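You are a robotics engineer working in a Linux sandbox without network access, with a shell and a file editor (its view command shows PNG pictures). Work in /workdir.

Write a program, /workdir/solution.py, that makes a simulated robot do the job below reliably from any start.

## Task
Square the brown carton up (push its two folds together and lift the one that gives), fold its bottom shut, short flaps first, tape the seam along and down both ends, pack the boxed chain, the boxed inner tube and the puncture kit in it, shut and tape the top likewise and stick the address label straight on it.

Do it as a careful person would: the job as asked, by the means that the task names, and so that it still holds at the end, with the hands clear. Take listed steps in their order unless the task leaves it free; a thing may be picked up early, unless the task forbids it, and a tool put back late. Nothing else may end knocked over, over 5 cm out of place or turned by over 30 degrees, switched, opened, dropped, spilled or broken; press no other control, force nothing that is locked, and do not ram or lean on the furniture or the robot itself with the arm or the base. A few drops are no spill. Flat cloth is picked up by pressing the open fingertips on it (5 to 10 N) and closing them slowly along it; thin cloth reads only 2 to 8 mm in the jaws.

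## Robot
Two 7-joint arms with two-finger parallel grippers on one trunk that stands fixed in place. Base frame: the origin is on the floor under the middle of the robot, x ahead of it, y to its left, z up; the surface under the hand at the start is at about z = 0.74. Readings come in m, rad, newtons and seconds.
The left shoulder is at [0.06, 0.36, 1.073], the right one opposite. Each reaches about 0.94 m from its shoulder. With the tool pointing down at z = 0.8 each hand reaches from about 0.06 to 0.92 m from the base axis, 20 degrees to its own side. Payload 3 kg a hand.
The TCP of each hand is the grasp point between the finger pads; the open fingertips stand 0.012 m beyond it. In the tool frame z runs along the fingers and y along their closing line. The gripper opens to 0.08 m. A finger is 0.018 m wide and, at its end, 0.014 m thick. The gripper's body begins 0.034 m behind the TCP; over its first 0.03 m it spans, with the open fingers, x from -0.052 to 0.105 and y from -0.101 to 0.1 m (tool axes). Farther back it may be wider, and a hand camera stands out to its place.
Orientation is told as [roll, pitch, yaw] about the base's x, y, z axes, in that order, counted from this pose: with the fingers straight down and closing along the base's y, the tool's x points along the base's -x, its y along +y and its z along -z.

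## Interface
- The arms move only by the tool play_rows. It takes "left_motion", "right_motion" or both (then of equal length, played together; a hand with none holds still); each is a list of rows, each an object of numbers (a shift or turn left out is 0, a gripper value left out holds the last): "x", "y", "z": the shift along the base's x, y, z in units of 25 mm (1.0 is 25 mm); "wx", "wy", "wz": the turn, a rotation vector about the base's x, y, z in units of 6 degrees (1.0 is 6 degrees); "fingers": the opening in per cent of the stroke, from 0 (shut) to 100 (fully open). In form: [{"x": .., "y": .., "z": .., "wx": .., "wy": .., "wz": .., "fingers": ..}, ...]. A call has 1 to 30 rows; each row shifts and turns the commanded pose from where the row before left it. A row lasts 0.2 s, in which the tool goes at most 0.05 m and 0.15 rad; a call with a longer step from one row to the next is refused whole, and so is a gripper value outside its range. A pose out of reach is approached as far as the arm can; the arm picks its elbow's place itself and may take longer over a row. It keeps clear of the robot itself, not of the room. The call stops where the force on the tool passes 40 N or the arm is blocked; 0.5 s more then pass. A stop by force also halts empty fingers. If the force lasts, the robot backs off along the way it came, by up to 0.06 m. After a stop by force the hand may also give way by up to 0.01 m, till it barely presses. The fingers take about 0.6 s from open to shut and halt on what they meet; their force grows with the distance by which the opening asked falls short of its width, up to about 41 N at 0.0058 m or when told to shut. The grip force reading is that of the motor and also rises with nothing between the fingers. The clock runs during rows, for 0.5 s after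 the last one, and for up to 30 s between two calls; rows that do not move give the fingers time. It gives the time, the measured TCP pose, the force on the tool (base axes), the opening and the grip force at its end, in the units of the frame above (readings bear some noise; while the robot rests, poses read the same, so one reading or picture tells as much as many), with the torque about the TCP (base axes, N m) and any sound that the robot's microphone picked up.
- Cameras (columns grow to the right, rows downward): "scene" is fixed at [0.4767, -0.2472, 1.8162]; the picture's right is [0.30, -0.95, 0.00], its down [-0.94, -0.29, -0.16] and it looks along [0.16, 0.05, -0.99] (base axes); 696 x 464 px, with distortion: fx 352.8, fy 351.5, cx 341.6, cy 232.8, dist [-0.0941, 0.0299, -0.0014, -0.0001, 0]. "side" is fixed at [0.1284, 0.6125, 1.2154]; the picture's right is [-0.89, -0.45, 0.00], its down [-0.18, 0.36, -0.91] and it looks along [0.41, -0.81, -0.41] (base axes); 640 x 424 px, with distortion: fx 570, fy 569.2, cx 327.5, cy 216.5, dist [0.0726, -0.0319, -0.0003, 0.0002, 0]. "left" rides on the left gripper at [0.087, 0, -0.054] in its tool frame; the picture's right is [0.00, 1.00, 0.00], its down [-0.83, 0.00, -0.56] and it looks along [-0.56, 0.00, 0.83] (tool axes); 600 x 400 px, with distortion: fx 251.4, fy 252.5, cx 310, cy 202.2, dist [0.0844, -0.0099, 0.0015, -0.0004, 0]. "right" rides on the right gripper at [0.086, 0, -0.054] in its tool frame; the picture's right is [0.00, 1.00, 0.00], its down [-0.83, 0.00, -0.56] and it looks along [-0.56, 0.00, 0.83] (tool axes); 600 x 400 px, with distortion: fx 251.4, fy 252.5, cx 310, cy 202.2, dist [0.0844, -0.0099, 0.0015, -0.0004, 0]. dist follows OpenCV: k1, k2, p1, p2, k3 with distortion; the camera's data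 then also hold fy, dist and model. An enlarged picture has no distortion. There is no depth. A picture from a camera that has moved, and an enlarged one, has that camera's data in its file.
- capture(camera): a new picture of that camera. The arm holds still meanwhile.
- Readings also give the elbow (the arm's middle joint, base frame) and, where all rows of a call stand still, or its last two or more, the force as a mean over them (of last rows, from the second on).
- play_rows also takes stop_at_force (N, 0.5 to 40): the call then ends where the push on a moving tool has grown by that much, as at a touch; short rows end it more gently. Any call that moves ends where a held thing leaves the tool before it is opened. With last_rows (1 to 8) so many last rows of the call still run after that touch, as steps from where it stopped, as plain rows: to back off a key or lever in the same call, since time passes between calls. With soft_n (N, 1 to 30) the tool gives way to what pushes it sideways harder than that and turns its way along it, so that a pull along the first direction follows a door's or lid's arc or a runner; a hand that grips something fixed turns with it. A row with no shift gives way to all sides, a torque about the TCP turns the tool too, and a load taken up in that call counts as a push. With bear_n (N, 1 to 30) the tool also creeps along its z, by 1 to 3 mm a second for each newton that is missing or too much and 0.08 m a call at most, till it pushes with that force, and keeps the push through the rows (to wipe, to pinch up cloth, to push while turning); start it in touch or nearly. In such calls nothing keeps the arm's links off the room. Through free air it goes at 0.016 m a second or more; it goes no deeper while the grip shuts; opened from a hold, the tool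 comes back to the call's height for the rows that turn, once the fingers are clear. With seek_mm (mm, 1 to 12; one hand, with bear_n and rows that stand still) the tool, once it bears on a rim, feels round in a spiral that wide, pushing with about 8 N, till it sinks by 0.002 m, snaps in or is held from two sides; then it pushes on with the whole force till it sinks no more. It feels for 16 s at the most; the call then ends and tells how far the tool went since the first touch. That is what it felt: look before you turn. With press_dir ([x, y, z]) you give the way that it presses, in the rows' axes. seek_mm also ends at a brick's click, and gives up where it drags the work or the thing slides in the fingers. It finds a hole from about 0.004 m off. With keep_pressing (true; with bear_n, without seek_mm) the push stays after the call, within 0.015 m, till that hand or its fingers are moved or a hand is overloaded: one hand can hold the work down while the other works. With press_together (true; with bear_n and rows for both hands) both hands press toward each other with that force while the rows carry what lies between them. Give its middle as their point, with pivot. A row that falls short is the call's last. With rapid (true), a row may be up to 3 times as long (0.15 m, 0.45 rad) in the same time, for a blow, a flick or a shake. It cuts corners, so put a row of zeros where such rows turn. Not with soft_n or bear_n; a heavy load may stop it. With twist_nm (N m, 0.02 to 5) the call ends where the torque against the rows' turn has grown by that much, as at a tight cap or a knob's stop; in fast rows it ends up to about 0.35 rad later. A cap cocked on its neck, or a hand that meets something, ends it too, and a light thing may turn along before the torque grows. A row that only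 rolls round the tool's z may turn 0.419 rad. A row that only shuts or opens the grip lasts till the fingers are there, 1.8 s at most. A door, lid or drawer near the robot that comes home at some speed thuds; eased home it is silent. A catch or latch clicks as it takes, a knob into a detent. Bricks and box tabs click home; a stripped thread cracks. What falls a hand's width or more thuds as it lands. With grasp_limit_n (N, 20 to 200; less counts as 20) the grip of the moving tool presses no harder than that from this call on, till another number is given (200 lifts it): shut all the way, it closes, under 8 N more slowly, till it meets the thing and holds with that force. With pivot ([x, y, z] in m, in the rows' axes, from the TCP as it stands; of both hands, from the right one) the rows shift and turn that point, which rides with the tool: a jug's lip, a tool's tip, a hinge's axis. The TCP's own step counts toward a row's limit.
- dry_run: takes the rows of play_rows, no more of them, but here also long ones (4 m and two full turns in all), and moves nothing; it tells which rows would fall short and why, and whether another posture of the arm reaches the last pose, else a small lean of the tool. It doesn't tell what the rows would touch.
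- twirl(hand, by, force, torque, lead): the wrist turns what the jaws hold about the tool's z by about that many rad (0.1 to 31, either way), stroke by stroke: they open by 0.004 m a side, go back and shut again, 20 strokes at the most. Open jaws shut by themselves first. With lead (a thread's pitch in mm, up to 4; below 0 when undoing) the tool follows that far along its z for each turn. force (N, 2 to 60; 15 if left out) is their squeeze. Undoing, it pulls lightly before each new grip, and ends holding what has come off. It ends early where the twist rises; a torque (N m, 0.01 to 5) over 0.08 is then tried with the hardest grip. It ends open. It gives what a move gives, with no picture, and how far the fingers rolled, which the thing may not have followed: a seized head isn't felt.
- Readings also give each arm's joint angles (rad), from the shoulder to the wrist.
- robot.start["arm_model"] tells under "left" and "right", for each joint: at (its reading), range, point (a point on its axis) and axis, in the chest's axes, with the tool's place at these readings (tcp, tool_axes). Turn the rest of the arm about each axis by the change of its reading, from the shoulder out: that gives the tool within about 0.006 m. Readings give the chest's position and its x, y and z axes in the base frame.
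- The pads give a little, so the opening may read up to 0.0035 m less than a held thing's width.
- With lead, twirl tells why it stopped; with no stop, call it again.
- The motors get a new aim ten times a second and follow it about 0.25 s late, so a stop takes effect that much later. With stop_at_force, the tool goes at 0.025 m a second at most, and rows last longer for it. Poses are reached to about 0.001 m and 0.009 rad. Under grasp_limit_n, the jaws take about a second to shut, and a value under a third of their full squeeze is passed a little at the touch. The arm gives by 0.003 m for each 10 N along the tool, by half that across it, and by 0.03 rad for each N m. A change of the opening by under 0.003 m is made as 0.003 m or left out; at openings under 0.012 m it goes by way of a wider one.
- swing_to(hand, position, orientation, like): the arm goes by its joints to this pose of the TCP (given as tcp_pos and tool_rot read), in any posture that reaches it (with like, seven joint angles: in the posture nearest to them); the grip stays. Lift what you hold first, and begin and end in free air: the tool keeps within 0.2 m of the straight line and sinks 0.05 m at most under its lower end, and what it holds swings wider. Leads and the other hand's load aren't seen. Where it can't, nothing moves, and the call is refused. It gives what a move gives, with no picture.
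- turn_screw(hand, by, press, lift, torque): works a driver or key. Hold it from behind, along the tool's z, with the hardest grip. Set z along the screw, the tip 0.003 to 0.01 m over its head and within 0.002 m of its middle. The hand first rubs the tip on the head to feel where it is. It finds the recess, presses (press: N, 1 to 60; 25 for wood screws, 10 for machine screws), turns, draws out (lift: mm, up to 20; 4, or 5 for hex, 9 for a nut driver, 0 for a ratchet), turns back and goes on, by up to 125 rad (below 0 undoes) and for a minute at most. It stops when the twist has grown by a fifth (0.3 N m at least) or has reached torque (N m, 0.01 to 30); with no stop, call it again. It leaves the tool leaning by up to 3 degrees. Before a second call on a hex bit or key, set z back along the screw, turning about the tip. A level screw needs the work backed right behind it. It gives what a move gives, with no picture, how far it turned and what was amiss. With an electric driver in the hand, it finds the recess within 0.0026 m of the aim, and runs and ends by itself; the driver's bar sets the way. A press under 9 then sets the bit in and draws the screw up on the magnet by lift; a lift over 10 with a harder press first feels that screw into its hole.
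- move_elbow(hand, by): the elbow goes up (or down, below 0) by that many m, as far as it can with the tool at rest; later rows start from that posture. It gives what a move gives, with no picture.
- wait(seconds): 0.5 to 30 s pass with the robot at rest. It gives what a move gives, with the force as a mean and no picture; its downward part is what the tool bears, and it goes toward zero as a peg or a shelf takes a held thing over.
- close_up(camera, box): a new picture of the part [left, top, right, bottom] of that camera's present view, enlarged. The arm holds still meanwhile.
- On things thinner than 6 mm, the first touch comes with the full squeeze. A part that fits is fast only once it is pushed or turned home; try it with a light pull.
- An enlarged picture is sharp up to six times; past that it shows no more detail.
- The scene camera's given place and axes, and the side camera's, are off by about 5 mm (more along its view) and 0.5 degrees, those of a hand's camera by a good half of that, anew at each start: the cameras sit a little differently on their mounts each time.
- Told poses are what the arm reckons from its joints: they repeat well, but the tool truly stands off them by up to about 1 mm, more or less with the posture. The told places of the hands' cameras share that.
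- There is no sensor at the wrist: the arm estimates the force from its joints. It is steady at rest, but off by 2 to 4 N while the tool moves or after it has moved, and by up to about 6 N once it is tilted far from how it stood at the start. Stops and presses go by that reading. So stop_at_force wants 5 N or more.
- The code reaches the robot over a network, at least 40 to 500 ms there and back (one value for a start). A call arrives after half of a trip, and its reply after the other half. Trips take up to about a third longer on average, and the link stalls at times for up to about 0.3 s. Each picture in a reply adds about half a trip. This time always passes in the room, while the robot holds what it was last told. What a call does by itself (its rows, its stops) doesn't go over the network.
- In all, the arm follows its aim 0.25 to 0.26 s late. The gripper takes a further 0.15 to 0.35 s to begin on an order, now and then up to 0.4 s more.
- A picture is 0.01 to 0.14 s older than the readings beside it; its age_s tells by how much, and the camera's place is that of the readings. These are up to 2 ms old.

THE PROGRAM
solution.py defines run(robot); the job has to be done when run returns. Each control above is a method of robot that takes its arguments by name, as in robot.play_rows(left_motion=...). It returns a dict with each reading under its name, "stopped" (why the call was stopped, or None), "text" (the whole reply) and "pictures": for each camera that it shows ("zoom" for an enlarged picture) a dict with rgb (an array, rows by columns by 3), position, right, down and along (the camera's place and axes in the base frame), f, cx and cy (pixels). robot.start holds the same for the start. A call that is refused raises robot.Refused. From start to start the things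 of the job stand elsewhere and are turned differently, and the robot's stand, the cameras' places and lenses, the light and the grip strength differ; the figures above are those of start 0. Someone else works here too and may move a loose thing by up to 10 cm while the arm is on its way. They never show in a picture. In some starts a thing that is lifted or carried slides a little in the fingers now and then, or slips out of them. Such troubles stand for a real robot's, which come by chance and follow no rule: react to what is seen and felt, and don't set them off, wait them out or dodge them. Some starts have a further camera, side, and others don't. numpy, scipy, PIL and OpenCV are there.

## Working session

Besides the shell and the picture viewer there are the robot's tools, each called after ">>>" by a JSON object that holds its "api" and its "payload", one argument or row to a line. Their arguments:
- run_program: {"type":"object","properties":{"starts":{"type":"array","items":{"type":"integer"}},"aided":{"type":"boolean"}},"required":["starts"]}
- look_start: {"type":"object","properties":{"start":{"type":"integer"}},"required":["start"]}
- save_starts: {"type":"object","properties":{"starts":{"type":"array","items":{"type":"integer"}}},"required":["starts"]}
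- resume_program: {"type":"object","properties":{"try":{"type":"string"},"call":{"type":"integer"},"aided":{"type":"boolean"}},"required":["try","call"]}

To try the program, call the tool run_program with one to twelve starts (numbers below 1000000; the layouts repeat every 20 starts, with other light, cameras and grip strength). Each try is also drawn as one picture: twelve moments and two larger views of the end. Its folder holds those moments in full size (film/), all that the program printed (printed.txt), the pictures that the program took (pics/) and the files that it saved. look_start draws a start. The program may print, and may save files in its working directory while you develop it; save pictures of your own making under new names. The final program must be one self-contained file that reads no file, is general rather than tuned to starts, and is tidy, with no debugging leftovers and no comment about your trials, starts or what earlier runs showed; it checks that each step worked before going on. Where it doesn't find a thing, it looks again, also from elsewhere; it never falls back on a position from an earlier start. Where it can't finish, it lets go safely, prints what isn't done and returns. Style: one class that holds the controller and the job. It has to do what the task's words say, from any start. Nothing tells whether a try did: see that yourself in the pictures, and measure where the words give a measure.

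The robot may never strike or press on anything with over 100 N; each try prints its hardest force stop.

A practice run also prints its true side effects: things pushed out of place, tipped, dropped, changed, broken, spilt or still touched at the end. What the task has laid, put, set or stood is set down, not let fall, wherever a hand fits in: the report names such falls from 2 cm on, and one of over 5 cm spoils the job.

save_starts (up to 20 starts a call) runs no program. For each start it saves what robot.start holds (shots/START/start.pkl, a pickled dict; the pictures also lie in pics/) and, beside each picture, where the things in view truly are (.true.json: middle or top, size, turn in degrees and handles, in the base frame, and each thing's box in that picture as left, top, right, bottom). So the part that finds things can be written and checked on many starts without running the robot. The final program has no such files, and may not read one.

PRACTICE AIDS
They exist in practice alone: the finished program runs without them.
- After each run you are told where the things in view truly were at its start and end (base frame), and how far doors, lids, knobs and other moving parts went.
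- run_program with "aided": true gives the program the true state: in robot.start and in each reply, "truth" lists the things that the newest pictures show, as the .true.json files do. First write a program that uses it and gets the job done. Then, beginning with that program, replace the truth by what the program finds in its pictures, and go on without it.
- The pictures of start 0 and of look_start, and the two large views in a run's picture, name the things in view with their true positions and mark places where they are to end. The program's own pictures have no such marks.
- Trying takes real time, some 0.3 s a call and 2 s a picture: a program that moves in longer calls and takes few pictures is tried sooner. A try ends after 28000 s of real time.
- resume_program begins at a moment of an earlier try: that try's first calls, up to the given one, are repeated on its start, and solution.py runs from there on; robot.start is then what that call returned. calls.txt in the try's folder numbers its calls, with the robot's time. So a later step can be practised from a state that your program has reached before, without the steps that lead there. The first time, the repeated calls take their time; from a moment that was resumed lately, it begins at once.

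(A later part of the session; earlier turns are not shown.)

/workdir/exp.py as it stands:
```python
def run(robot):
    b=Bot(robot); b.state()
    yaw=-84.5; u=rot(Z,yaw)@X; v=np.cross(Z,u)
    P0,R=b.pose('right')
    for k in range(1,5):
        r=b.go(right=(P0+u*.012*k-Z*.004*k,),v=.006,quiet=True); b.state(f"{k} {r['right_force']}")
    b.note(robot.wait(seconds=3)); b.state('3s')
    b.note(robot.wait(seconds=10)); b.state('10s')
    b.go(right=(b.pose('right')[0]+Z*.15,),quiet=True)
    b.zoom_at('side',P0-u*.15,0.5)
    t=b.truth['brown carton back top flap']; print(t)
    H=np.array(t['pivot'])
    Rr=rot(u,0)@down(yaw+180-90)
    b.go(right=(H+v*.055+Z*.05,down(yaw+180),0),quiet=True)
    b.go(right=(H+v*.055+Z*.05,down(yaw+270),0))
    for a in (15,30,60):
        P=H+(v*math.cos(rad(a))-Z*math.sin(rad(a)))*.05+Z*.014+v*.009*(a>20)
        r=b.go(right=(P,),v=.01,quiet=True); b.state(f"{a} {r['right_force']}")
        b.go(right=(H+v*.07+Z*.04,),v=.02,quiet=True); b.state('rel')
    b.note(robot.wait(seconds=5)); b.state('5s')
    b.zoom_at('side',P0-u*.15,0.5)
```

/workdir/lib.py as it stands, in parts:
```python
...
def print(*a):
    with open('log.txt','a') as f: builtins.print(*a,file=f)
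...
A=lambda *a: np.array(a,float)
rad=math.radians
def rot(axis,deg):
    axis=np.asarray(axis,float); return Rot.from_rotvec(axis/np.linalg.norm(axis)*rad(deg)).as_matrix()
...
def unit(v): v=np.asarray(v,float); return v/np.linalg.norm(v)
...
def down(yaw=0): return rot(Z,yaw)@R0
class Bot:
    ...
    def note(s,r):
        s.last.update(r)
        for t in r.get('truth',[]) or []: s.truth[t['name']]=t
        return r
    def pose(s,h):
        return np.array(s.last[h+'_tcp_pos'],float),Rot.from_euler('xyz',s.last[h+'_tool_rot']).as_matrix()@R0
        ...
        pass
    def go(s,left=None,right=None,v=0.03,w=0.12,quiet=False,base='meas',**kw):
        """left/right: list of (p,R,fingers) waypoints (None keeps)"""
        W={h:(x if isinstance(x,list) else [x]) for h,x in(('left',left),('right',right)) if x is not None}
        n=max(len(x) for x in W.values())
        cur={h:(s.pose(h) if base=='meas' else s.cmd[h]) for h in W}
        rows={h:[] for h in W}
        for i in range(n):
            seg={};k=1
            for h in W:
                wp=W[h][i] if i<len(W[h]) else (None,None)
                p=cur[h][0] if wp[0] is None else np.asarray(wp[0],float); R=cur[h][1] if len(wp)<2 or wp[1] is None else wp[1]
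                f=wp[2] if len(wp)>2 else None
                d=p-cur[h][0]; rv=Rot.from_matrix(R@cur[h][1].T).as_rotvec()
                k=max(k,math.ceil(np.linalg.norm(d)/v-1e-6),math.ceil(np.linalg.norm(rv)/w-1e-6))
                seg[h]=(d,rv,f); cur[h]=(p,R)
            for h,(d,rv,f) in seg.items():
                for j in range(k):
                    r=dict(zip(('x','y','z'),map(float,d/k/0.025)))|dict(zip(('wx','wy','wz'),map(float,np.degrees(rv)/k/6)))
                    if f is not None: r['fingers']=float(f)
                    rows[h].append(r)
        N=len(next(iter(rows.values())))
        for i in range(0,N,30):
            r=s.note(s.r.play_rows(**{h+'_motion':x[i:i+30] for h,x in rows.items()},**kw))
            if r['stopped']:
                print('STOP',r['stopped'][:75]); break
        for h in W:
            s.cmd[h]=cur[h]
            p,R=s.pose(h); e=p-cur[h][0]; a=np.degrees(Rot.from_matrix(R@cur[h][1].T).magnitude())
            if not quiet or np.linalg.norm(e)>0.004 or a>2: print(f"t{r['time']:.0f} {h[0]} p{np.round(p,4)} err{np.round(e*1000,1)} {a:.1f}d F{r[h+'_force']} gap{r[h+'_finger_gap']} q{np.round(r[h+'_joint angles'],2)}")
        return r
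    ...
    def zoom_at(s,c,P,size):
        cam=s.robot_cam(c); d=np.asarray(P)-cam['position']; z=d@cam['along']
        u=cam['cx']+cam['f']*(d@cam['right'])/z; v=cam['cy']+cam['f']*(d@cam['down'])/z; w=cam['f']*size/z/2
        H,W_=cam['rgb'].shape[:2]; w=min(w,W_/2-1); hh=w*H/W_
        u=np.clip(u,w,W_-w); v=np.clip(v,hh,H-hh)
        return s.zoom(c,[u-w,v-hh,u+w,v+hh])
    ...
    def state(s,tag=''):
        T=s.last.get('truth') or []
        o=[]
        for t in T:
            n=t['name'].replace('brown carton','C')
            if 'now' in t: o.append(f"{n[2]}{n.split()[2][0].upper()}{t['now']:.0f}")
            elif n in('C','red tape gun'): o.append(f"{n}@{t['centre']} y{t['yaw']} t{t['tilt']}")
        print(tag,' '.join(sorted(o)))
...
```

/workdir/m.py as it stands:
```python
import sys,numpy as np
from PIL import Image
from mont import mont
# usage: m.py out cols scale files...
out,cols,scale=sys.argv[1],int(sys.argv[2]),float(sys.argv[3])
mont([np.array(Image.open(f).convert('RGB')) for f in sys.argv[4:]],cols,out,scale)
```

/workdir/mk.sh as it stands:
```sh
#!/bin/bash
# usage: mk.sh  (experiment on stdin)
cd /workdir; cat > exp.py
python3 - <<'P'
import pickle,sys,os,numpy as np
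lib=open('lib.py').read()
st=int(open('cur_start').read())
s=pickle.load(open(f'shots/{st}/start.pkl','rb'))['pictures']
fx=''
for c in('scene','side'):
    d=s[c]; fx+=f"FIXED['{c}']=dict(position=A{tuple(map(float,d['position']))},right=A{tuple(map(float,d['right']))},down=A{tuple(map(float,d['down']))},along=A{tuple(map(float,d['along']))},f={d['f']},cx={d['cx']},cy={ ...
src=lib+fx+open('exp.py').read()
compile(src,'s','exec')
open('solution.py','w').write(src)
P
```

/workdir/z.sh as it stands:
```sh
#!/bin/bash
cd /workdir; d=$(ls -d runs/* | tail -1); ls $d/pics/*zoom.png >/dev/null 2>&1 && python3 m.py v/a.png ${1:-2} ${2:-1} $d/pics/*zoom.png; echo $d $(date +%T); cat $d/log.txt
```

```bash
cd /workdir; ./z.sh | cut -c1-230
```

```text
runs/014_start14 06:30:41
 C@[0.509, -0.067, 0.742] y-84.0 t0 bB0 bT0 bW133 fT0 lB0 lT0 lW47 rB-0 rT-0 rW47
1 [-1.5, 0.2, 2.2] C@[0.509, -0.068, 0.745] y-85.0 t2 bB0 bT0 bW140 fT0 lB0 lT0 lW40 rB-0 rT-0 rW40
2 [-2.1, 1.8, -0.5] C@[0.509, -0.068, 0.742] y-85.0 t0 bT0 bW166 fB0 fT0 lB0 lT0 lW14 rB-0 rT-0 rW14
3 [-1.8, -0.7, 0.1] C@[0.509, -0.068, 0.742] y-85.0 t0 bT0 bW166 fB0 fT0 lB0 lT0 lW14 rB-0 rT-0 rW14
4 [-1.4, 1.5, 0.1] C@[0.509, -0.068, 0.742] y-85.0 t0 bT0 bW166 fB0 fT0 lB0 lT0 lW14 rB-0 rT-0 rW14
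3s C@[0.509, -0.068, 0.742] y-85.0 t0 bT0 bW166 fB0 fT0 lB0 lT0 lW14 rB-0 rT-0 rW14
10s C@[0.509, -0.068, 0.742] y-85.0 t0 bT0 bW166 fB0 fT0 lB0 lT0 lW14 rB-0 rT-0 rW14
{'name': 'brown carton back top flap', 'centre': [0.606, -0.205, 0.782], 'handles': [[0.636, -0.202, 0.782]], 'moves': 'turns', 'axis': [-0.09, 1.0, 0.0], 'pivot': [0.568, -0.209, 0.782], 'now': 0.0, 'shut_open': [90.0, 0.0]}
t83 r p[ 0.6232 -0.205   0.8328] err[ 0.5 -1.3  0.8] 0.7d F[-0.3, 0.5, -0.3] gap0.0 q[-0.34  0.57  0.6   2.07 -0.52  0.64 -2.62]
15 [-1.0, -0.1, 1.1] C@[0.509, -0.068, 0.742] y-85.0 t0 bT0 bW171 fB0 fT0 lB0 lT0 lW9 rT-0 rW9
rel C@[0.509, -0.068, 0.742] y-85.0 t0 bT0 bW171 fB0 fT0 lB0 lT0 lW9 rT-0 rW9
30 [-1.4, 1.9, -0.7] C@[0.509, -0.067, 0.742] y-85.0 t0 bT0 bW176 fB0 fT0 lB0 lT0 lW4 rT-0 rW4
rel C@[0.509, -0.067, 0.742] y-85.0 t0 bT0 bW175 fB0 fT0 lB0 lT0 lW5 rT-0 rW5
t92 r p[ 0.6071 -0.2049  0.7635] err[ 5.3  0.8 10.8] 0.8d F[5.5, -1.5, 20.5] gap0.0 q[-0.26  0.69  0.49  2.09 -0.66  0.5  -2.52]
60 [5.5, -1.5, 20.5] C@[0.507, -0.067, 0.746] y-85.0 t2 bT0 bW178 fB0 fT0 lB0 lT0 lW2 rT-0 rW2
t94 r p[ 0.6326 -0.2032  0.8117] err[ -5.1  -0.9 -10.3] 0.8d F[-0.4, 0.5, -0.4] gap0.0 q[-0.31  0.64  0.57  2.02 -0.57  0.63 -2.6 ]
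rel C@[0.506, -0.067, 0.742] y-85.0 t0 bT0 bW177 fB0 fT0 lB0 lT0 lW3 rT-0 rW3
5s C@[0.506, -0.067, 0.742] y-85.0 t0 bT0 bW177 fB0 fT0 lB0 lT0 lW3 rT-0 rW3
```

```bash
cd /workdir; python3 - <<'E'
s=open('lib.py').read()
s=s.replace("base='meas'","base='cmd'")
s=s.replace("            s.cmd[h]=cur[h]\n","            s.cmd[h]=s.pose(h) if r['stopped'] or 'bear_n' in kw or 'soft_n' in kw else cur[h]\n")
open('lib.py','w').write(s)
E
./mk.sh <<'E'
def run(robot):
    b=Bot(robot); b.state()
    yaw=-85; u=rot(Z,yaw)@X; v=np.cross(Z,u)
    def tipL(P,t=8): R=rot(v,-t)@down(yaw); return (P-R@A(-.009,0,.012),R)
    def tipR(P,t=8): R=rot(v,t)@down(yaw+180); return (P-R@A(-.009,0,.012),R)
    b.go(right=(b.pose('right')[0]+u*.02,),v=.005,quiet=True)
    b.go(left=(b.pose('left')[0]+u*.01,),v=.005,quiet=True)
    t=b.truth['brown carton']; c=np.array(t['centre']); c[2]=.74
    L=c-u*.11; Rf=c+u*.26; zl,zr=.0045,.0095
    b.go(left=tipL(L-u*.006+Z*zl),right=tipR(Rf+u*.008+Z*zr),v=.005,quiet=True,base='meas')
    b.go(left=tipL(L+u*.001+Z*zl),v=.005)
    b.go(right=tipR(Rf-u*.015+Z*zr),v=.002,stop_at_force=8,quiet=True); b.state()
    edge=lambda h:b.pose(h)[0]+b.pose(h)[1]@A(-.009,0,.012)
    A0=edge('left'); C0=edge('right'); print('span',(C0-A0)@u)
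    gap=(C0-A0)@u-.37
    e=lambda a:u*math.cos(rad(a))+Z*math.sin(rad(a))
    def cfg(th,al,tl,pre,sh):
        Ap=A0+u*sh+Z*(.22*math.sin(rad(al))); Cp=Ap+.22*e(-al)+.15*e(th-al); d=unit(Cp-Ap)
        return tipL(Ap,tl),tipR(Cp+d*(gap-pre))
    def play(L,tag):
        W=[cfg(*x) for x in L]; r=b.go(left=[w[0] for w in W],right=[w[1] for w in W],v=.01,w=.06,quiet=True)
        b.state(f"{tag} {r['left_force']} {r['right_force']}")
    play([(2,0,8,.004,0),(4,0,8,.006,0),(8,0,8,.007,0)],8)
    play([(15,0,8,.005,0.002),(25,0,8,.003,.005)],25)
    def path(a,b_):
        o=[]
        for th in np.linspace(a,b_,int(abs(a-b_)/5)+1)[1:]:
            al=np.interp(th,[25,50,90,125],[0,5,22,38]); o.append((th,al,max(8,th-al-90+45),np.interp(th,[25,50],[.003,0]),np.interp(th,[25,90,125],[.005,.07,.10])))
        return o
    play(path(25,60),60)
    play(path(60,90),90); b.zoom_at('side',c+u*.07+Z*.1,0.6)
    play(path(90,125),125); b.zoom_at('side',c+u*.07+Z*.1,0.6)
    play([(120,34,41,0,.1),(115,30,41,0,.1),(110,25,41,0,.1)],110)
    play([(105,20,41,0,.1),(100,14,41,0,.1)],100); b.zoom_at('side',c+u*.07+Z*.1,0.6)
    play([(95,11,38,0,.1),(90,8,35,0,.1)],90)
    b.go(left=(b.cmd['left'][0]-u*.03+Z*.02,),right=(b.cmd['right'][0]+u*.03,),v=.005,quiet=True); b.state('rel')
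    b.zoom_at('side',c+u*.07+Z*.1,0.6)
E
```

```text
(no output)
```

>>> {"api": "resume_program", "payload": {
  "try": "009_start14",
  "call": 11,
  "aided": true
}}

```text
start 14: the program ran to its end; ended at 53 s after 18 calls; force stops 0; side effects: none; picture: runs/015_start14/film.png
truly, at the start (base frame, m): brown carton middle [0.569, -0.099, 0.742], turned -86.0 degrees; boxed chain middle [0.553, 0.209, 0.757], turned 4.0 degrees; brown carton inside top [0.53, -0.102, 0.819], turned -86.0 degrees; boxed inner tube middle [0.547, 0.289, 0.766], turned 4.0 degrees; puncture kit middle [0.56, 0.129, 0.756], turned 4.0 degrees; address label middle [0.744, -0.305, 0.815], turned -98.0 degrees; brown carton back wall middle [0.579, -0.249, 0.751], turned to 178.0 degrees (shut 90.0, open 0.0); brown carton back top flap middle [0.663, -0.244, 0.751], turned to 0.0 degrees (shut 90.0, open 0.0); brown carton right wall middle [0.581, -0.284, 0.744], turned to 2.0 degrees (shut 90.0, open 0.0); brown carton right top flap middle [0.661, -0.279, 0.744], turned to 0.0 degrees (shut 90.0, open 0.0); brown carton back bottom flap middle [0.495, -0.254, 0.751], turned to 0.0 degrees (shut 90.0, open 0.0); order tray middle [0.553, 0.209, 0.747], turned -86.0 degrees; brown carton right bottom flap middle [0.501, -0.289, 0.744], turned to -0.0 degrees (shut 90.0, open 0.0); label feeder middle [0.769, -0.309, 0.777], turned -98.0 degrees; brown carton front top flap middle [0.653, -0.094, 0.742], turned to 0.0 degrees (shut 90.0, open 0.0); brown carton left wall middle [0.567, -0.064, 0.749], turned to 2.0 degrees (shut 90.0, open 0.0)
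truly, at the end (base frame, m): brown carton middle [0.517, -0.167, 0.742], turned -85.0 degrees; boxed chain middle [0.553, 0.209, 0.757], turned 4.0 degrees; brown carton inside top [0.477, -0.17, 0.818], turned -85.0 degrees; boxed inner tube middle [0.547, 0.289, 0.766], turned 4.0 degrees; puncture kit middle [0.56, 0.129, 0.756], turned 4.0 degrees; address label middle [0.744, -0.305, 0.815], turned -98.0 degrees; brown carton left wall middle [0.51, -0.088, 0.812], turned to 63.9 degrees (shut 90.0, open 0.0); brown carton right wall middle [0.529, -0.311, 0.81], turned to 63.9 degrees (shut 90.0, open 0.0); brown carton left bottom flap middle [0.431, -0.095, 0.812], turned to 0.0 degrees (shut 90.0, open 0.0); brown carton back wall middle [0.522, -0.232, 0.88], turned to 116.1 degrees (shut 90.0, open 0.0); brown carton left top flap middle [0.59, -0.082, 0.812], turned to 0.0 degrees (shut 90.0, open 0.0); brown carton right bottom flap middle [0.449, -0.317, 0.81], turned to -0.0 degrees (shut 90.0, open 0.0); brown carton right top flap middle [0.608, -0.304, 0.81], turned to -0.0 degrees (shut 90.0, open 0.0); brown carton back bottom flap middle [0.439, -0.239, 0.88], turned to 0.0 degrees (shut 90.0, open 0.0); brown carton back top flap middle [0.606, -0.225, 0.88], turned to 0.0 degrees (shut 90.0, open 0.0); brown carton front bottom flap middle [0.433, -0.174, 0.742], turned to 0.0 degrees (shut 90.0, open 0.0)
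truly, parts that move: brown carton back wall turns from 90 (shut) to 0 (open) degrees: 178 at the start, 54.7 to 178 on the way, 116.1 at the end; brown carton back top flap turns from 90 (shut) to 0 (open) degrees: 0 at the start, 0 to 0 on the way, 0 at the end; brown carton right wall turns from 90 (shut) to 0 (open) degrees: 2 at the start, 2 to 125.3 on the way, 63.9 at the end; brown carton right top flap turns from 90 (shut) to 0 (open) degrees: 0 at the start, 0 to 0 on the way, -0 at the end; brown carton back bottom flap turns from 90 (shut) to 0 (open) degrees: 0 at the start, 0 to 0 on the way, 0 at the end; brown carton right bottom flap turns from 90 (shut) to 0 (open) degrees: -0 at the start, -0 to -0 on the way, -0 at the end; brown carton front top flap turns from 90 (shut) to 0 (open) degrees: 0 at the start, 0 to 0.1 on the way, 0 at the end; brown carton left wall turns from 90 (shut) to 0 (open) degrees: 2 at the start, 2 to 125.3 on the way, 63.9 at the end
```

```bash
cd /workdir; ./z.sh | cut -c1-230
```

```text
runs/015_start14 06:34:01
 C@[0.508, -0.063, 0.742] y-85.0 t0 bB0 bT0 bW178 fT0 lB0 lT0 lW2 rB-0 rT0 rW2
t31 l p[0.4975 0.0454 0.755 ] err[-0.1  0.3 -0.1] 0.1d F[-0.6, 1.4, -0.9] gap0.0479 q[ 0.44  0.58  0.17  2.27  0.09  0.22 -1.  ]
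STOP stopped in row 10 (right hand): the force on the tool changed by as much as
t34 r p[ 0.5311 -0.3396  0.7606] err[  0.8 -11.    0.5] 0.1d F[0.1, -1.0, -0.7] gap0.0479 q[-0.28  0.47  0.27  2.44  0.07  0.26 -1.75]
 C@[0.508, -0.071, 0.742] y-85.0 t0 bB0 bT0 bW178 fB0 lB0 lT0 lW2 rB-0 rT0 rW2
span 0.36828780267037603
t35 l p[0.497  0.0536 0.7543] err[-0.4  5.2 -0.5] 0.1d F[-1.7, 7.0, 0.1] gap0.0479 q[ 0.42  0.57  0.17  2.28  0.09  0.21 -1.01]
8 [-1.7, 7.0, 0.1] [-1.5, -6.2, -0.7] C@[0.508, -0.066, 0.746] y-85.0 t2 bT0 bW178 fB0 fT0 lB0 lT0 lW2 rB-0 rT0 rW2
t37 l p[0.4978 0.0509 0.7544] err[-0.   7.5 -0.4] 0.2d F[-2.4, 12.7, 0.1] gap0.0479 q[ 0.43  0.57  0.17  2.28  0.09  0.22 -1.  ]
t37 r p[ 0.5313 -0.3316  0.818 ] err[ 1.  -4.   0.6] 0.3d F[-1.0, -7.2, -0.3] gap0.0479 q[-0.3   0.3   0.33  2.48  0.11  0.38 -1.74]
25 [-2.4, 12.7, 0.1] [-1.0, -7.2, -0.3] C@[0.509, -0.068, 0.759] y-85.0 t9 bT0 bW178 fB0 fT0 lB0 lT0 lW2 rB-0 rT0 rW2
60 [-1.7, 3.9, -1.8] [-0.9, -2.3, -0.1] C@[0.512, -0.108, 0.76] y-85.0 t9 bB0 bT0 bW121 fB0 lB0 lT0 lW59 rB-0 rT0 rW59
90 [-2.0, 2.0, -1.6] [-1.6, -2.7, -1.1] C@[0.513, -0.132, 0.783] y-85.0 t22 bB0 bT0 bW90 fB0 lB0 lT0 lW90 rB-0 rT-0 rW90
125 [-2.4, 1.2, -1.4] [-0.8, -0.5, 0.5] C@[0.514, -0.145, 0.81] y-85.0 t39 bB0 bT0 bW55 fB0 lB0 lT0 lW125 rB-0 rT-0 rW125
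110 [-1.3, 0.2, -0.6] [-2.6, 0.4, -0.8] C@[0.516, -0.158, 0.789] y-85.0 t25 bB0 bT0 bW70 fB0 lB0 lT0 lW110 rB-0 rT-0 rW110
100 [-1.5, 0.4, -1.3] [-0.8, -0.1, 0.7] C@[0.517, -0.165, 0.769] y-85.0 t14 bB0 bT0 bW80 fB0 lB0 lT0 lW100 rB-0 rT-0 rW100
90 [-2.0, 1.7, -1.3] [-1.2, 0.0, 0.1] C@[0.517, -0.168, 0.758] y-85.0 t8 bB0 bT0 bW90 fB0 lB0 lT0 lW90 rB-0 rT-0 rW90
rel C@[0.517, -0.167, 0.742] y-85.0 t0 bB0 bT0 bW116 fB0 lB0 lT0 lW64 rB-0 rT-0 rW64
```

View /workdir/v/a.png

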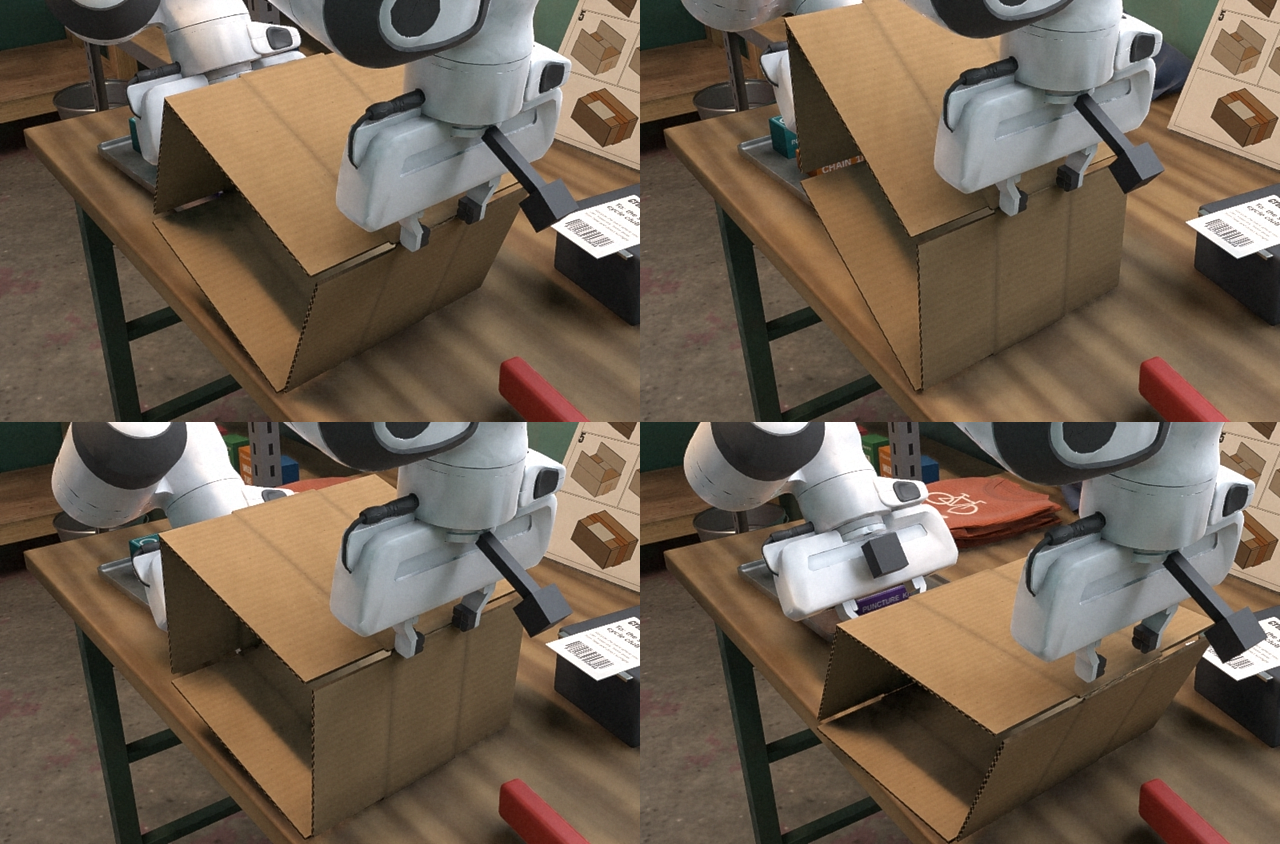

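```bash
cd /workdir; python3 - <<'E'
s=open('exp.py').read()
i=s.index("    play([(2,0,8")
s=s[:i]+'''    play([(2,0,8,.008,0),(4,0,8,.012,0),(6,0,8,.014,0)],6)
    play([(8,0,8,.014,0),(10,0,8,.012,0)],10)
    play([(15,0,8,.005,0.002),(25,0,8,.003,.005)],25)
    def path(a,b_,als=[0,5,22,42,55]):
        o=[]
        for th in np.linspace(a,b_,int(abs(a-b_)/5)+1)[1:]:
            al=np.interp(th,[25,50,90,125,150],als); o.append((th,al,max(8,th-al-90+45),np.interp(th,[25,50],[.003,0]),np.interp(th,[25,90,125,150],[.005,.06,.10,.13])))
        return o
    play(path(25,125),125)
    play(path(125,150),150); b.zoom_at('side',c+u*.07+Z*.1,0.6)
    play(path(150,110,[0,0,8,40,55]),110)
    play(path(110,90,[0,0,8,40,55]),90)
    b.go(left=(b.cmd['left'][0]-u*.03+Z*.02,),right=(b.cmd['right'][0]+u*.03,),v=.005,quiet=True); b.state('rel')
    b.zoom_at('side',c+u*.07+Z*.1,0.6)
    b.note(robot.wait(seconds=10)); b.state('10s')
'''
s=s.replace("tipR(Cp+d*(gap-pre))","tipR(Cp+d*(gap-pre),max(8,al-40))")
open('e.tmp','w').write(s)
E
./mk.sh < e.tmp
```

```text
(no output)
```

>>> {"api": "resume_program", "payload": {
  "try": "009_start14",
  "call": 11,
  "aided": true
}}

```text
start 14: the program ran to its end; ended at 66 s after 16 calls; force stops 1, the hardest at 50 N; side effects: none; picture: runs/016_start14/film.png
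truly, at the start (base frame, m): brown carton middle [0.569, -0.099, 0.742], turned -86.0 degrees; boxed chain middle [0.553, 0.209, 0.757], turned 4.0 degrees; brown carton inside top [0.53, -0.102, 0.819], turned -86.0 degrees; boxed inner tube middle [0.547, 0.289, 0.766], turned 4.0 degrees; puncture kit middle [0.56, 0.129, 0.756], turned 4.0 degrees; address label middle [0.744, -0.305, 0.815], turned -98.0 degrees; brown carton back wall middle [0.579, -0.249, 0.751], turned to 178.0 degrees (shut 90.0, open 0.0); brown carton back top flap middle [0.663, -0.244, 0.751], turned to 0.0 degrees (shut 90.0, open 0.0); brown carton right wall middle [0.581, -0.284, 0.744], turned to 2.0 degrees (shut 90.0, open 0.0); brown carton right top flap middle [0.661, -0.279, 0.744], turned to 0.0 degrees (shut 90.0, open 0.0); brown carton back bottom flap middle [0.495, -0.254, 0.751], turned to 0.0 degrees (shut 90.0, open 0.0); order tray middle [0.553, 0.209, 0.747], turned -86.0 degrees; brown carton right bottom flap middle [0.501, -0.289, 0.744], turned to -0.0 degrees (shut 90.0, open 0.0); label feeder middle [0.769, -0.309, 0.777], turned -98.0 degrees; brown carton front top flap middle [0.653, -0.094, 0.742], turned to 0.0 degrees (shut 90.0, open 0.0); brown carton left wall middle [0.567, -0.064, 0.749], turned to 2.0 degrees (shut 90.0, open 0.0)
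truly, at the end (base frame, m): brown carton middle [0.514, -0.135, 0.742], turned -85.0 degrees; boxed chain middle [0.553, 0.209, 0.757], turned 4.0 degrees; brown carton inside top [0.475, -0.139, 0.818], turned -85.0 degrees; boxed inner tube middle [0.547, 0.289, 0.766], turned 4.0 degrees; puncture kit middle [0.56, 0.129, 0.756], turned 4.0 degrees; address label middle [0.744, -0.305, 0.815], turned -98.0 degrees; brown carton left wall middle [0.506, -0.035, 0.818], turned to 81.3 degrees (shut 90.0, open 0.0); brown carton right wall middle [0.525, -0.258, 0.818], turned to 81.3 degrees (shut 90.0, open 0.0); brown carton left top flap middle [0.585, -0.028, 0.818], turned to 0.0 degrees (shut 90.0, open 0.0); brown carton left bottom flap middle [0.426, -0.042, 0.818], turned to 0.0 degrees (shut 90.0, open 0.0); brown carton right bottom flap middle [0.445, -0.265, 0.817], turned to -0.0 degrees (shut 90.0, open 0.0); brown carton right top flap middle [0.605, -0.251, 0.817], turned to -0.0 degrees (shut 90.0, open 0.0); brown carton back wall middle [0.516, -0.158, 0.894], turned to 98.7 degrees (shut 90.0, open 0.0); brown carton back bottom flap middle [0.433, -0.165, 0.894], turned to 0.0 degrees (shut 90.0, open 0.0); brown carton back top flap middle [0.6, -0.151, 0.894], turned to 0.0 degrees (shut 90.0, open 0.0); brown carton front top flap middle [0.598, -0.128, 0.742], turned to 0.0 degrees (shut 90.0, open 0.0)
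truly, parts that move: brown carton back wall turns from 90 (shut) to 0 (open) degrees: 178 at the start, 45 to 178 on the way, 98.7 at the end; brown carton back top flap turns from 90 (shut) to 0 (open) degrees: 0 at the start, 0 to 0 on the way, 0 at the end; brown carton right wall turns from 90 (shut) to 0 (open) degrees: 2 at the start, 2 to 135 on the way, 81.3 at the end; brown carton right top flap turns from 90 (shut) to 0 (open) degrees: 0 at the start, 0 to 0 on the way, -0 at the end; brown carton back bottom flap turns from 90 (shut) to 0 (open) degrees: 0 at the start, 0 to 0 on the way, 0 at the end; brown carton right bottom flap turns from 90 (shut) to 0 (open) degrees: -0 at the start, -0 to -0 on the way, -0 at the end; brown carton front top flap turns from 90 (shut) to 0 (open) degrees: 0 at the start, 0 to 0.1 on the way, 0 at the end; brown carton left wall turns from 90 (shut) to 0 (open) degrees: 2 at the start, 2 to 135 on the way, 81.3 at the end
```

```bash
cd /workdir; ./z.sh 2 .7 | cut -c1-230
```

```text
runs/016_start14 06:35:36
 C@[0.508, -0.063, 0.742] y-85.0 t0 bB0 bT0 bW178 fT0 lB0 lT0 lW2 rB-0 rT0 rW2
t31 l p[0.4979 0.0452 0.755 ] err[ 0.3  0.1 -0.1] 0.1d F[-1.0, 1.6, -0.4] gap0.0479 q[ 0.44  0.58  0.17  2.27  0.09  0.22 -1.  ]
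STOP stopped in row 9 (right hand): the force on the tool changed by as much as 
t34 r p[ 0.5314 -0.3404  0.7601] err[  1.1 -11.8  -0. ] 0.3d F[-0.8, -1.3, -0.1] gap0.0479 q[-0.27  0.47  0.26  2.44  0.06  0.26 -1.75]
 C@[0.508, -0.072, 0.742] y-85.0 t0 bB0 bT0 bW178 fB0 lB0 lT0 lW2 rB-0 rT0 rW2
span 0.3683604705397185
t35 l p[0.4978 0.0553 0.7545] err[ 0.2  7.7 -0.2] 0.3d F[-2.9, 14.6, 2.0] gap0.0479 q[ 0.42  0.57  0.17  2.28  0.09  0.22 -1.01]
t35 r p[ 0.5319 -0.3316  0.7706] err[ 1.7 -5.9  0.9] 0.3d F[1.0, -13.6, -0.6] gap0.0479 q[-0.26  0.44  0.28  2.45  0.07  0.27 -1.74]
6 [-2.9, 14.6, 2.0] [1.0, -13.6, -0.6] C@[0.509, -0.064, 0.742] y-85.0 t0 bB0 bT0 bW174 fB0 lB0 lT0 lW6 rB-0 rT0 rW6
t36 l p[0.4978 0.0549 0.7544] err[ 0.2  7.3 -0.3] 0.3d F[-2.4, 13.8, 1.8] gap0.0479 q[ 0.42  0.57  0.17  2.28  0.09  0.22 -1.01]
t36 r p[ 0.5314 -0.3306  0.7807] err[ 1.1 -4.3  0.9] 0.3d F[0.5, -8.9, 0.5] gap0.0479 q[-0.27  0.41  0.29  2.46  0.08  0.3  -1.74]
10 [-2.4, 13.8, 1.8] [0.5, -8.9, 0.5] C@[0.509, -0.065, 0.742] y-85.0 t0 bB0 bT0 bW170 fB0 lB0 lT0 lW10 rB-0 rT0 rW10
t38 l p[0.4986 0.049  0.7542] err[ 0.6  6.4 -0.5] 0.2d F[-2.2, 12.6, 1.1] gap0.0479 q[ 0.43  0.58  0.17  2.27  0.09  0.22 -1.  ]
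25 [-2.2, 12.6, 1.1] [0.9, -8.2, 0.9] C@[0.509, -0.07, 0.751] y-85.0 t5 bT0 bW167 fB0 fT0 lB0 lT0 lW13 rB-0 rT0 rW13
125 [-2.3, 1.3, -1.3] [-1.2, -0.7, 1.4] C@[0.515, -0.141, 0.816] y-85.0 t42 bB0 bT0 bW54 fB0 lB0 lT0 lW126 rB-0 rT-0 rW126
STOP stopped in row 5 (left hand): the force on the tool passed its limit at 50 
t46 l p[ 0.5111 -0.0543  0.9205] err[ 2.6 23.2 -4.6] 2.6d F[-2.3, 3.9, 1.2] gap0.0479 q[-0.44  0.72  1.19  2.29  0.59  0.04 -1.61]
t46 r p[ 0.5253 -0.2361  0.9033] err[  4.7 -20.8   0.1] 2.5d F[-3.2, -1.3, -0.6] gap0.0479 q[-0.24  0.09  0.46  2.47  0.32  0.59 -1.7 ]
150 [-2.3, 3.9, 1.2] [-3.2, -1.3, -0.6] C@[0.517, -0.135, 0.831] y-86.0 t53 bB0 bT0 bW45 fB0 lB0 lT0 lW135 rB-0 rT-0 rW135
110 [-2.0, 1.6, -1.4] [-1.8, -0.4, 0.6] C@[0.515, -0.144, 0.791] y-85.0 t27 bB0 bT0 bW68 fB0 lB0 lT0 lW112 rB-0 rT-0 rW112
90 [-2.9, 0.1, 0.1] [-1.8, -0.4, 4.1] C@[0.514, -0.135, 0.742] y-85.0 t0 bB0 bT0 bW96 fB0 lB0 lT0 lW84 rB-0 rT-0 rW84
rel C@[0.514, -0.135, 0.742] y-85.0 t0 bB0 bT0 bW99 fT0 lB0 lT0 lW81 rB-0 rT-0 rW81
10s C@[0.514, -0.135, 0.742] y-85.0 t0 bB0 bT0 bW99 fT0 lB0 lT0 lW81 rB-0 rT-0 rW81
```

```bash
cd /workdir && ls && cat lib.py && cat mk.sh z.sh && cat exp.py
```

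```text
cur_start
e.tmp
exp.py
lib.py
m.py
mk.sh
mont.py
pics
runs
shots
solution.py
start0
v
vis.py
z.sh
import numpy as np, json, math
from scipy.spatial.transform import Rotation as Rot, Slerp
import builtins
def print(*a):
    with open('log.txt','a') as f: builtins.print(*a,file=f)
R0=np.diag([-1.,1,-1])
A=lambda *a: np.array(a,float)
rad=math.radians
def rot(axis,deg):
    axis=np.asarray(axis,float); return Rot.from_rotvec(axis/np.linalg.norm(axis)*rad(deg)).as_matrix()
X,Y,Z=np.eye(3)
def unit(v): v=np.asarray(v,float); return v/np.linalg.norm(v)
def frame(z,x):
    z=unit(z); x=np.asarray(x,float); x=unit(x-z*(x@z)); return np.column_stack([x,np.cross(z,x),z])
def down(yaw=0): return rot(Z,yaw)@R0
class Bot:
    def __init__(s,robot):
        s.r=robot; s.last=dict(robot.start); s.truth={}; s.note(robot.start)
        s.cmd={h:s.pose(h) for h in('left','right')}
    def note(s,r):
        s.last.update(r)
        for t in r.get('truth',[]) or []: s.truth[t['name']]=t
        return r
    def pose(s,h):
        return np.array(s.last[h+'_tcp_pos'],float),Rot.from_euler('xyz',s.last[h+'_tool_rot']).as_matrix()@R0
    def rows(s,h,wps,v,w,n=None):
        pass
    def go(s,left=None,right=None,v=0.03,w=0.12,quiet=False,base='cmd',**kw):
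        """left/right: list of (p,R,fingers) waypoints (None keeps)"""
        W={h:(x if isinstance(x,list) else [x]) for h,x in(('left',left),('right',right)) if x is not None}
        n=max(len(x) for x in W.values())
        cur={h:(s.pose(h) if base=='meas' else s.cmd[h]) for h in W}
        rows={h:[] for h in W}
        for i in range(n):
            seg={};k=1
            for h in W:
                wp=W[h][i] if i<len(W[h]) else (None,None)
                p=cur[h][0] if wp[0] is None else np.asarray(wp[0],float); R=cur[h][1] if len(wp)<2 or wp[1] is None else wp[1]
                f=wp[2] if len(wp)>2 else None
                d=p-cur[h][0]; rv=Rot.from_matrix(R@cur[h][1].T).as_rotvec()
                k=max(k,math.ceil(np.linalg.norm(d)/v-1e-6),math.ceil(np.linalg.norm(rv)/w-1e-6))
                seg[h]=(d,rv,f); cur[h]=(p,R)
            for h,(d,rv,f) in seg.items():
                for j in range(k):
                    r=dict(zip(('x','y','z'),map(float,d/k/0.025)))|dict(zip(('wx','wy','wz'),map(float,np.degrees(rv)/k/6)))
                    if f is not None: r['fingers']=float(f)
                    rows[h].append(r)
        N=len(next(iter(rows.values())))
        for i in range(0,N,30):
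            r=s.note(s.r.play_rows(**{h+'_motion':x[i:i+30] for h,x in rows.items()},**kw))
            if r['stopped']:
                print('STOP',r['stopped'][:75]); break
        for h in W:
            s.cmd[h]=s.pose(h) if r['stopped'] or 'bear_n' in kw or 'soft_n' in kw else cur[h]
            p,R=s.pose(h); e=p-cur[h][0]; a=np.degrees(Rot.from_matrix(R@cur[h][1].T).magnitude())
            if not quiet or np.linalg.norm(e)>0.004 or a>2: print(f"t{r['time']:.0f} {h[0]} p{np.round(p,4)} err{np.round(e*1000,1)} {a:.1f}d F{r[h+'_force']} gap{r[h+'_finger_gap']} q{np.round(r[h+'_joint angles'],2)}")
        return r
    def grip(s,h,f,n=4,**kw):
        return s.note(s.r.play_rows(**{h+'_motion':[{'fingers':f}]*n},**kw))
    def swing(s,h,p,R,like=None):
        o=Rot.from_matrix(R@R0.T).as_euler('xyz')
        kw={} if like is None else {'like':[float(x) for x in like]}
        r=s.note(s.r.swing_to(hand=h,position=[float(x) for x in p],orientation=[float(x) for x in o],**kw))
        s.cmd[h]=s.pose(h)
        print(f"t{r['time']:.0f} swing {h[0]} p{r[h+'_tcp_pos']} q{np.round(r[h+'_joint angles'],2)} {r['stopped']}")
        return r
    def cap(s,c): return s.note(s.r.capture(camera=c))['pictures'][c]
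    def zoom(s,c,box): return s.note(s.r.close_up(camera=c,box=[int(b) for b in box]))['pictures']['zoom']
    def zoom_at(s,c,P,size):
        cam=s.robot_cam(c); d=np.asarray(P)-cam['position']; z=d@cam['along']
        u=cam['cx']+cam['f']*(d@cam['right'])/z; v=cam['cy']+cam['f']*(d@cam['down'])/z; w=cam['f']*size/z/2
        H,W_=cam['rgb'].shape[:2]; w=min(w,W_/2-1); hh=w*H/W_
        u=np.clip(u,w,W_-w); v=np.clip(v,hh,H-hh)
        return s.zoom(c,[u-w,v-hh,u+w,v+hh])
    def robot_cam(s,c):
        if c in ('scene','side'): return FIXED[c]
        p,R=s.pose(c)
        return dict(position=p+R@A(.087,0,-.054),right=R@Y,down=R@A(-.83,0,-.56),along=R@A(-.56,0,.83),f=251.4,cx=310,cy=202,rgb=np.zeros((400,600)))
    def state(s,tag=''):
        T=s.last.get('truth') or []
        o=[]
        for t in T:
            n=t['name'].replace('brown carton','C')
            if 'now' in t: o.append(f"{n[2]}{n.split()[2][0].upper()}{t['now']:.0f}")
            elif n in('C','red tape gun'): o.append(f"{n}@{t['centre']} y{t['yaw']} t{t['tilt']}")
        print(tag,' '.join(sorted(o)))
FIXED={}
def lookpose(cam,along,up):
    R=frame(along,up)@rot(Y,34.1); return np.asarray(cam)-R@A(.087,0,-.054),R
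#!/bin/bash
# usage: mk.sh  (experiment on stdin)
cd /workdir; cat > exp.py
python3 - <<'P'
import pickle,sys,os,numpy as np
lib=open('lib.py').read()
st=int(open('cur_start').read())
s=pickle.load(open(f'shots/{st}/start.pkl','rb'))['pictures']
fx=''
for c in('scene','side'):
    d=s[c]; fx+=f"FIXED['{c}']=dict(position=A{tuple(map(float,d['position']))},right=A{tuple(map(float,d['right']))},down=A{tuple(map(float,d['down']))},along=A{tuple(map(float,d['along']))},f={d['f']},cx={d['cx']},cy={d['cy']},rgb=np.zeros({d['rgb'].shape[:2]}))\n"
src=lib+fx+open('exp.py').read()
compile(src,'s','exec')
open('solution.py','w').write(src)
P
#!/bin/bash
cd /workdir; d=$(ls -d runs/* | tail -1); ls $d/pics/*zoom.png >/dev/null 2>&1 && python3 m.py v/a.png ${1:-2} ${2:-1} $d/pics/*zoom.png; echo $d $(date +%T); cat $d/log.txt
def run(robot):
    b=Bot(robot); b.state()
    yaw=-85; u=rot(Z,yaw)@X; v=np.cross(Z,u)
    def tipL(P,t=8): R=rot(v,-t)@down(yaw); return (P-R@A(-.009,0,.012),R)
    def tipR(P,t=8): R=rot(v,t)@down(yaw+180); return (P-R@A(-.009,0,.012),R)
    b.go(right=(b.pose('right')[0]+u*.02,),v=.005,quiet=True)
    b.go(left=(b.pose('left')[0]+u*.01,),v=.005,quiet=True)
    t=b.truth['brown carton']; c=np.array(t['centre']); c[2]=.74
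    L=c-u*.11; Rf=c+u*.26; zl,zr=.0045,.0095
    b.go(left=tipL(L-u*.006+Z*zl),right=tipR(Rf+u*.008+Z*zr),v=.005,quiet=True,base='meas')
    b.go(left=tipL(L+u*.001+Z*zl),v=.005)
    b.go(right=tipR(Rf-u*.015+Z*zr),v=.002,stop_at_force=8,quiet=True); b.state()
    edge=lambda h:b.pose(h)[0]+b.pose(h)[1]@A(-.009,0,.012)
    A0=edge('left'); C0=edge('right'); print('span',(C0-A0)@u)
    gap=(C0-A0)@u-.37
    e=lambda a:u*math.cos(rad(a))+Z*math.sin(rad(a))
    def cfg(th,al,tl,pre,sh):
        Ap=A0+u*sh+Z*(.22*math.sin(rad(al))); Cp=Ap+.22*e(-al)+.15*e(th-al); d=unit(Cp-Ap)
        return tipL(Ap,tl),tipR(Cp+d*(gap-pre),max(8,al-40))
    def play(L,tag):
        W=[cfg(*x) for x in L]; r=b.go(left=[w[0] for w in W],right=[w[1] for w in W],v=.01,w=.06,quiet=True)
        b.state(f"{tag} {r['left_force']} {r['right_force']}")
    play([(2,0,8,.008,0),(4,0,8,.012,0),(6,0,8,.014,0)],6)
    play([(8,0,8,.014,0),(10,0,8,.012,0)],10)
    play([(15,0,8,.005,0.002),(25,0,8,.003,.005)],25)
    def path(a,b_,als=[0,5,22,42,55]):
        o=[]
        for th in np.linspace(a,b_,int(abs(a-b_)/5)+1)[1:]:
            al=np.interp(th,[25,50,90,125,150],als); o.append((th,al,max(8,th-al-90+45),np.interp(th,[25,50],[.003,0]),np.interp(th,[25,90,125,150],[.005,.06,.10,.13])))
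        return o
    play(path(25,125),125)
    play(path(125,150),150); b.zoom_at('side',c+u*.07+Z*.1,0.6)
    play(path(150,110,[0,0,8,40,55]),110)
    play(path(110,90,[0,0,8,40,55]),90)
    b.go(left=(b.cmd['left'][0]-u*.03+Z*.02,),right=(b.cmd['right'][0]+u*.03,),v=.005,quiet=True); b.state('rel')
    b.zoom_at('side',c+u*.07+Z*.1,0.6)
    b.note(robot.wait(seconds=10)); b.state('10s')
```

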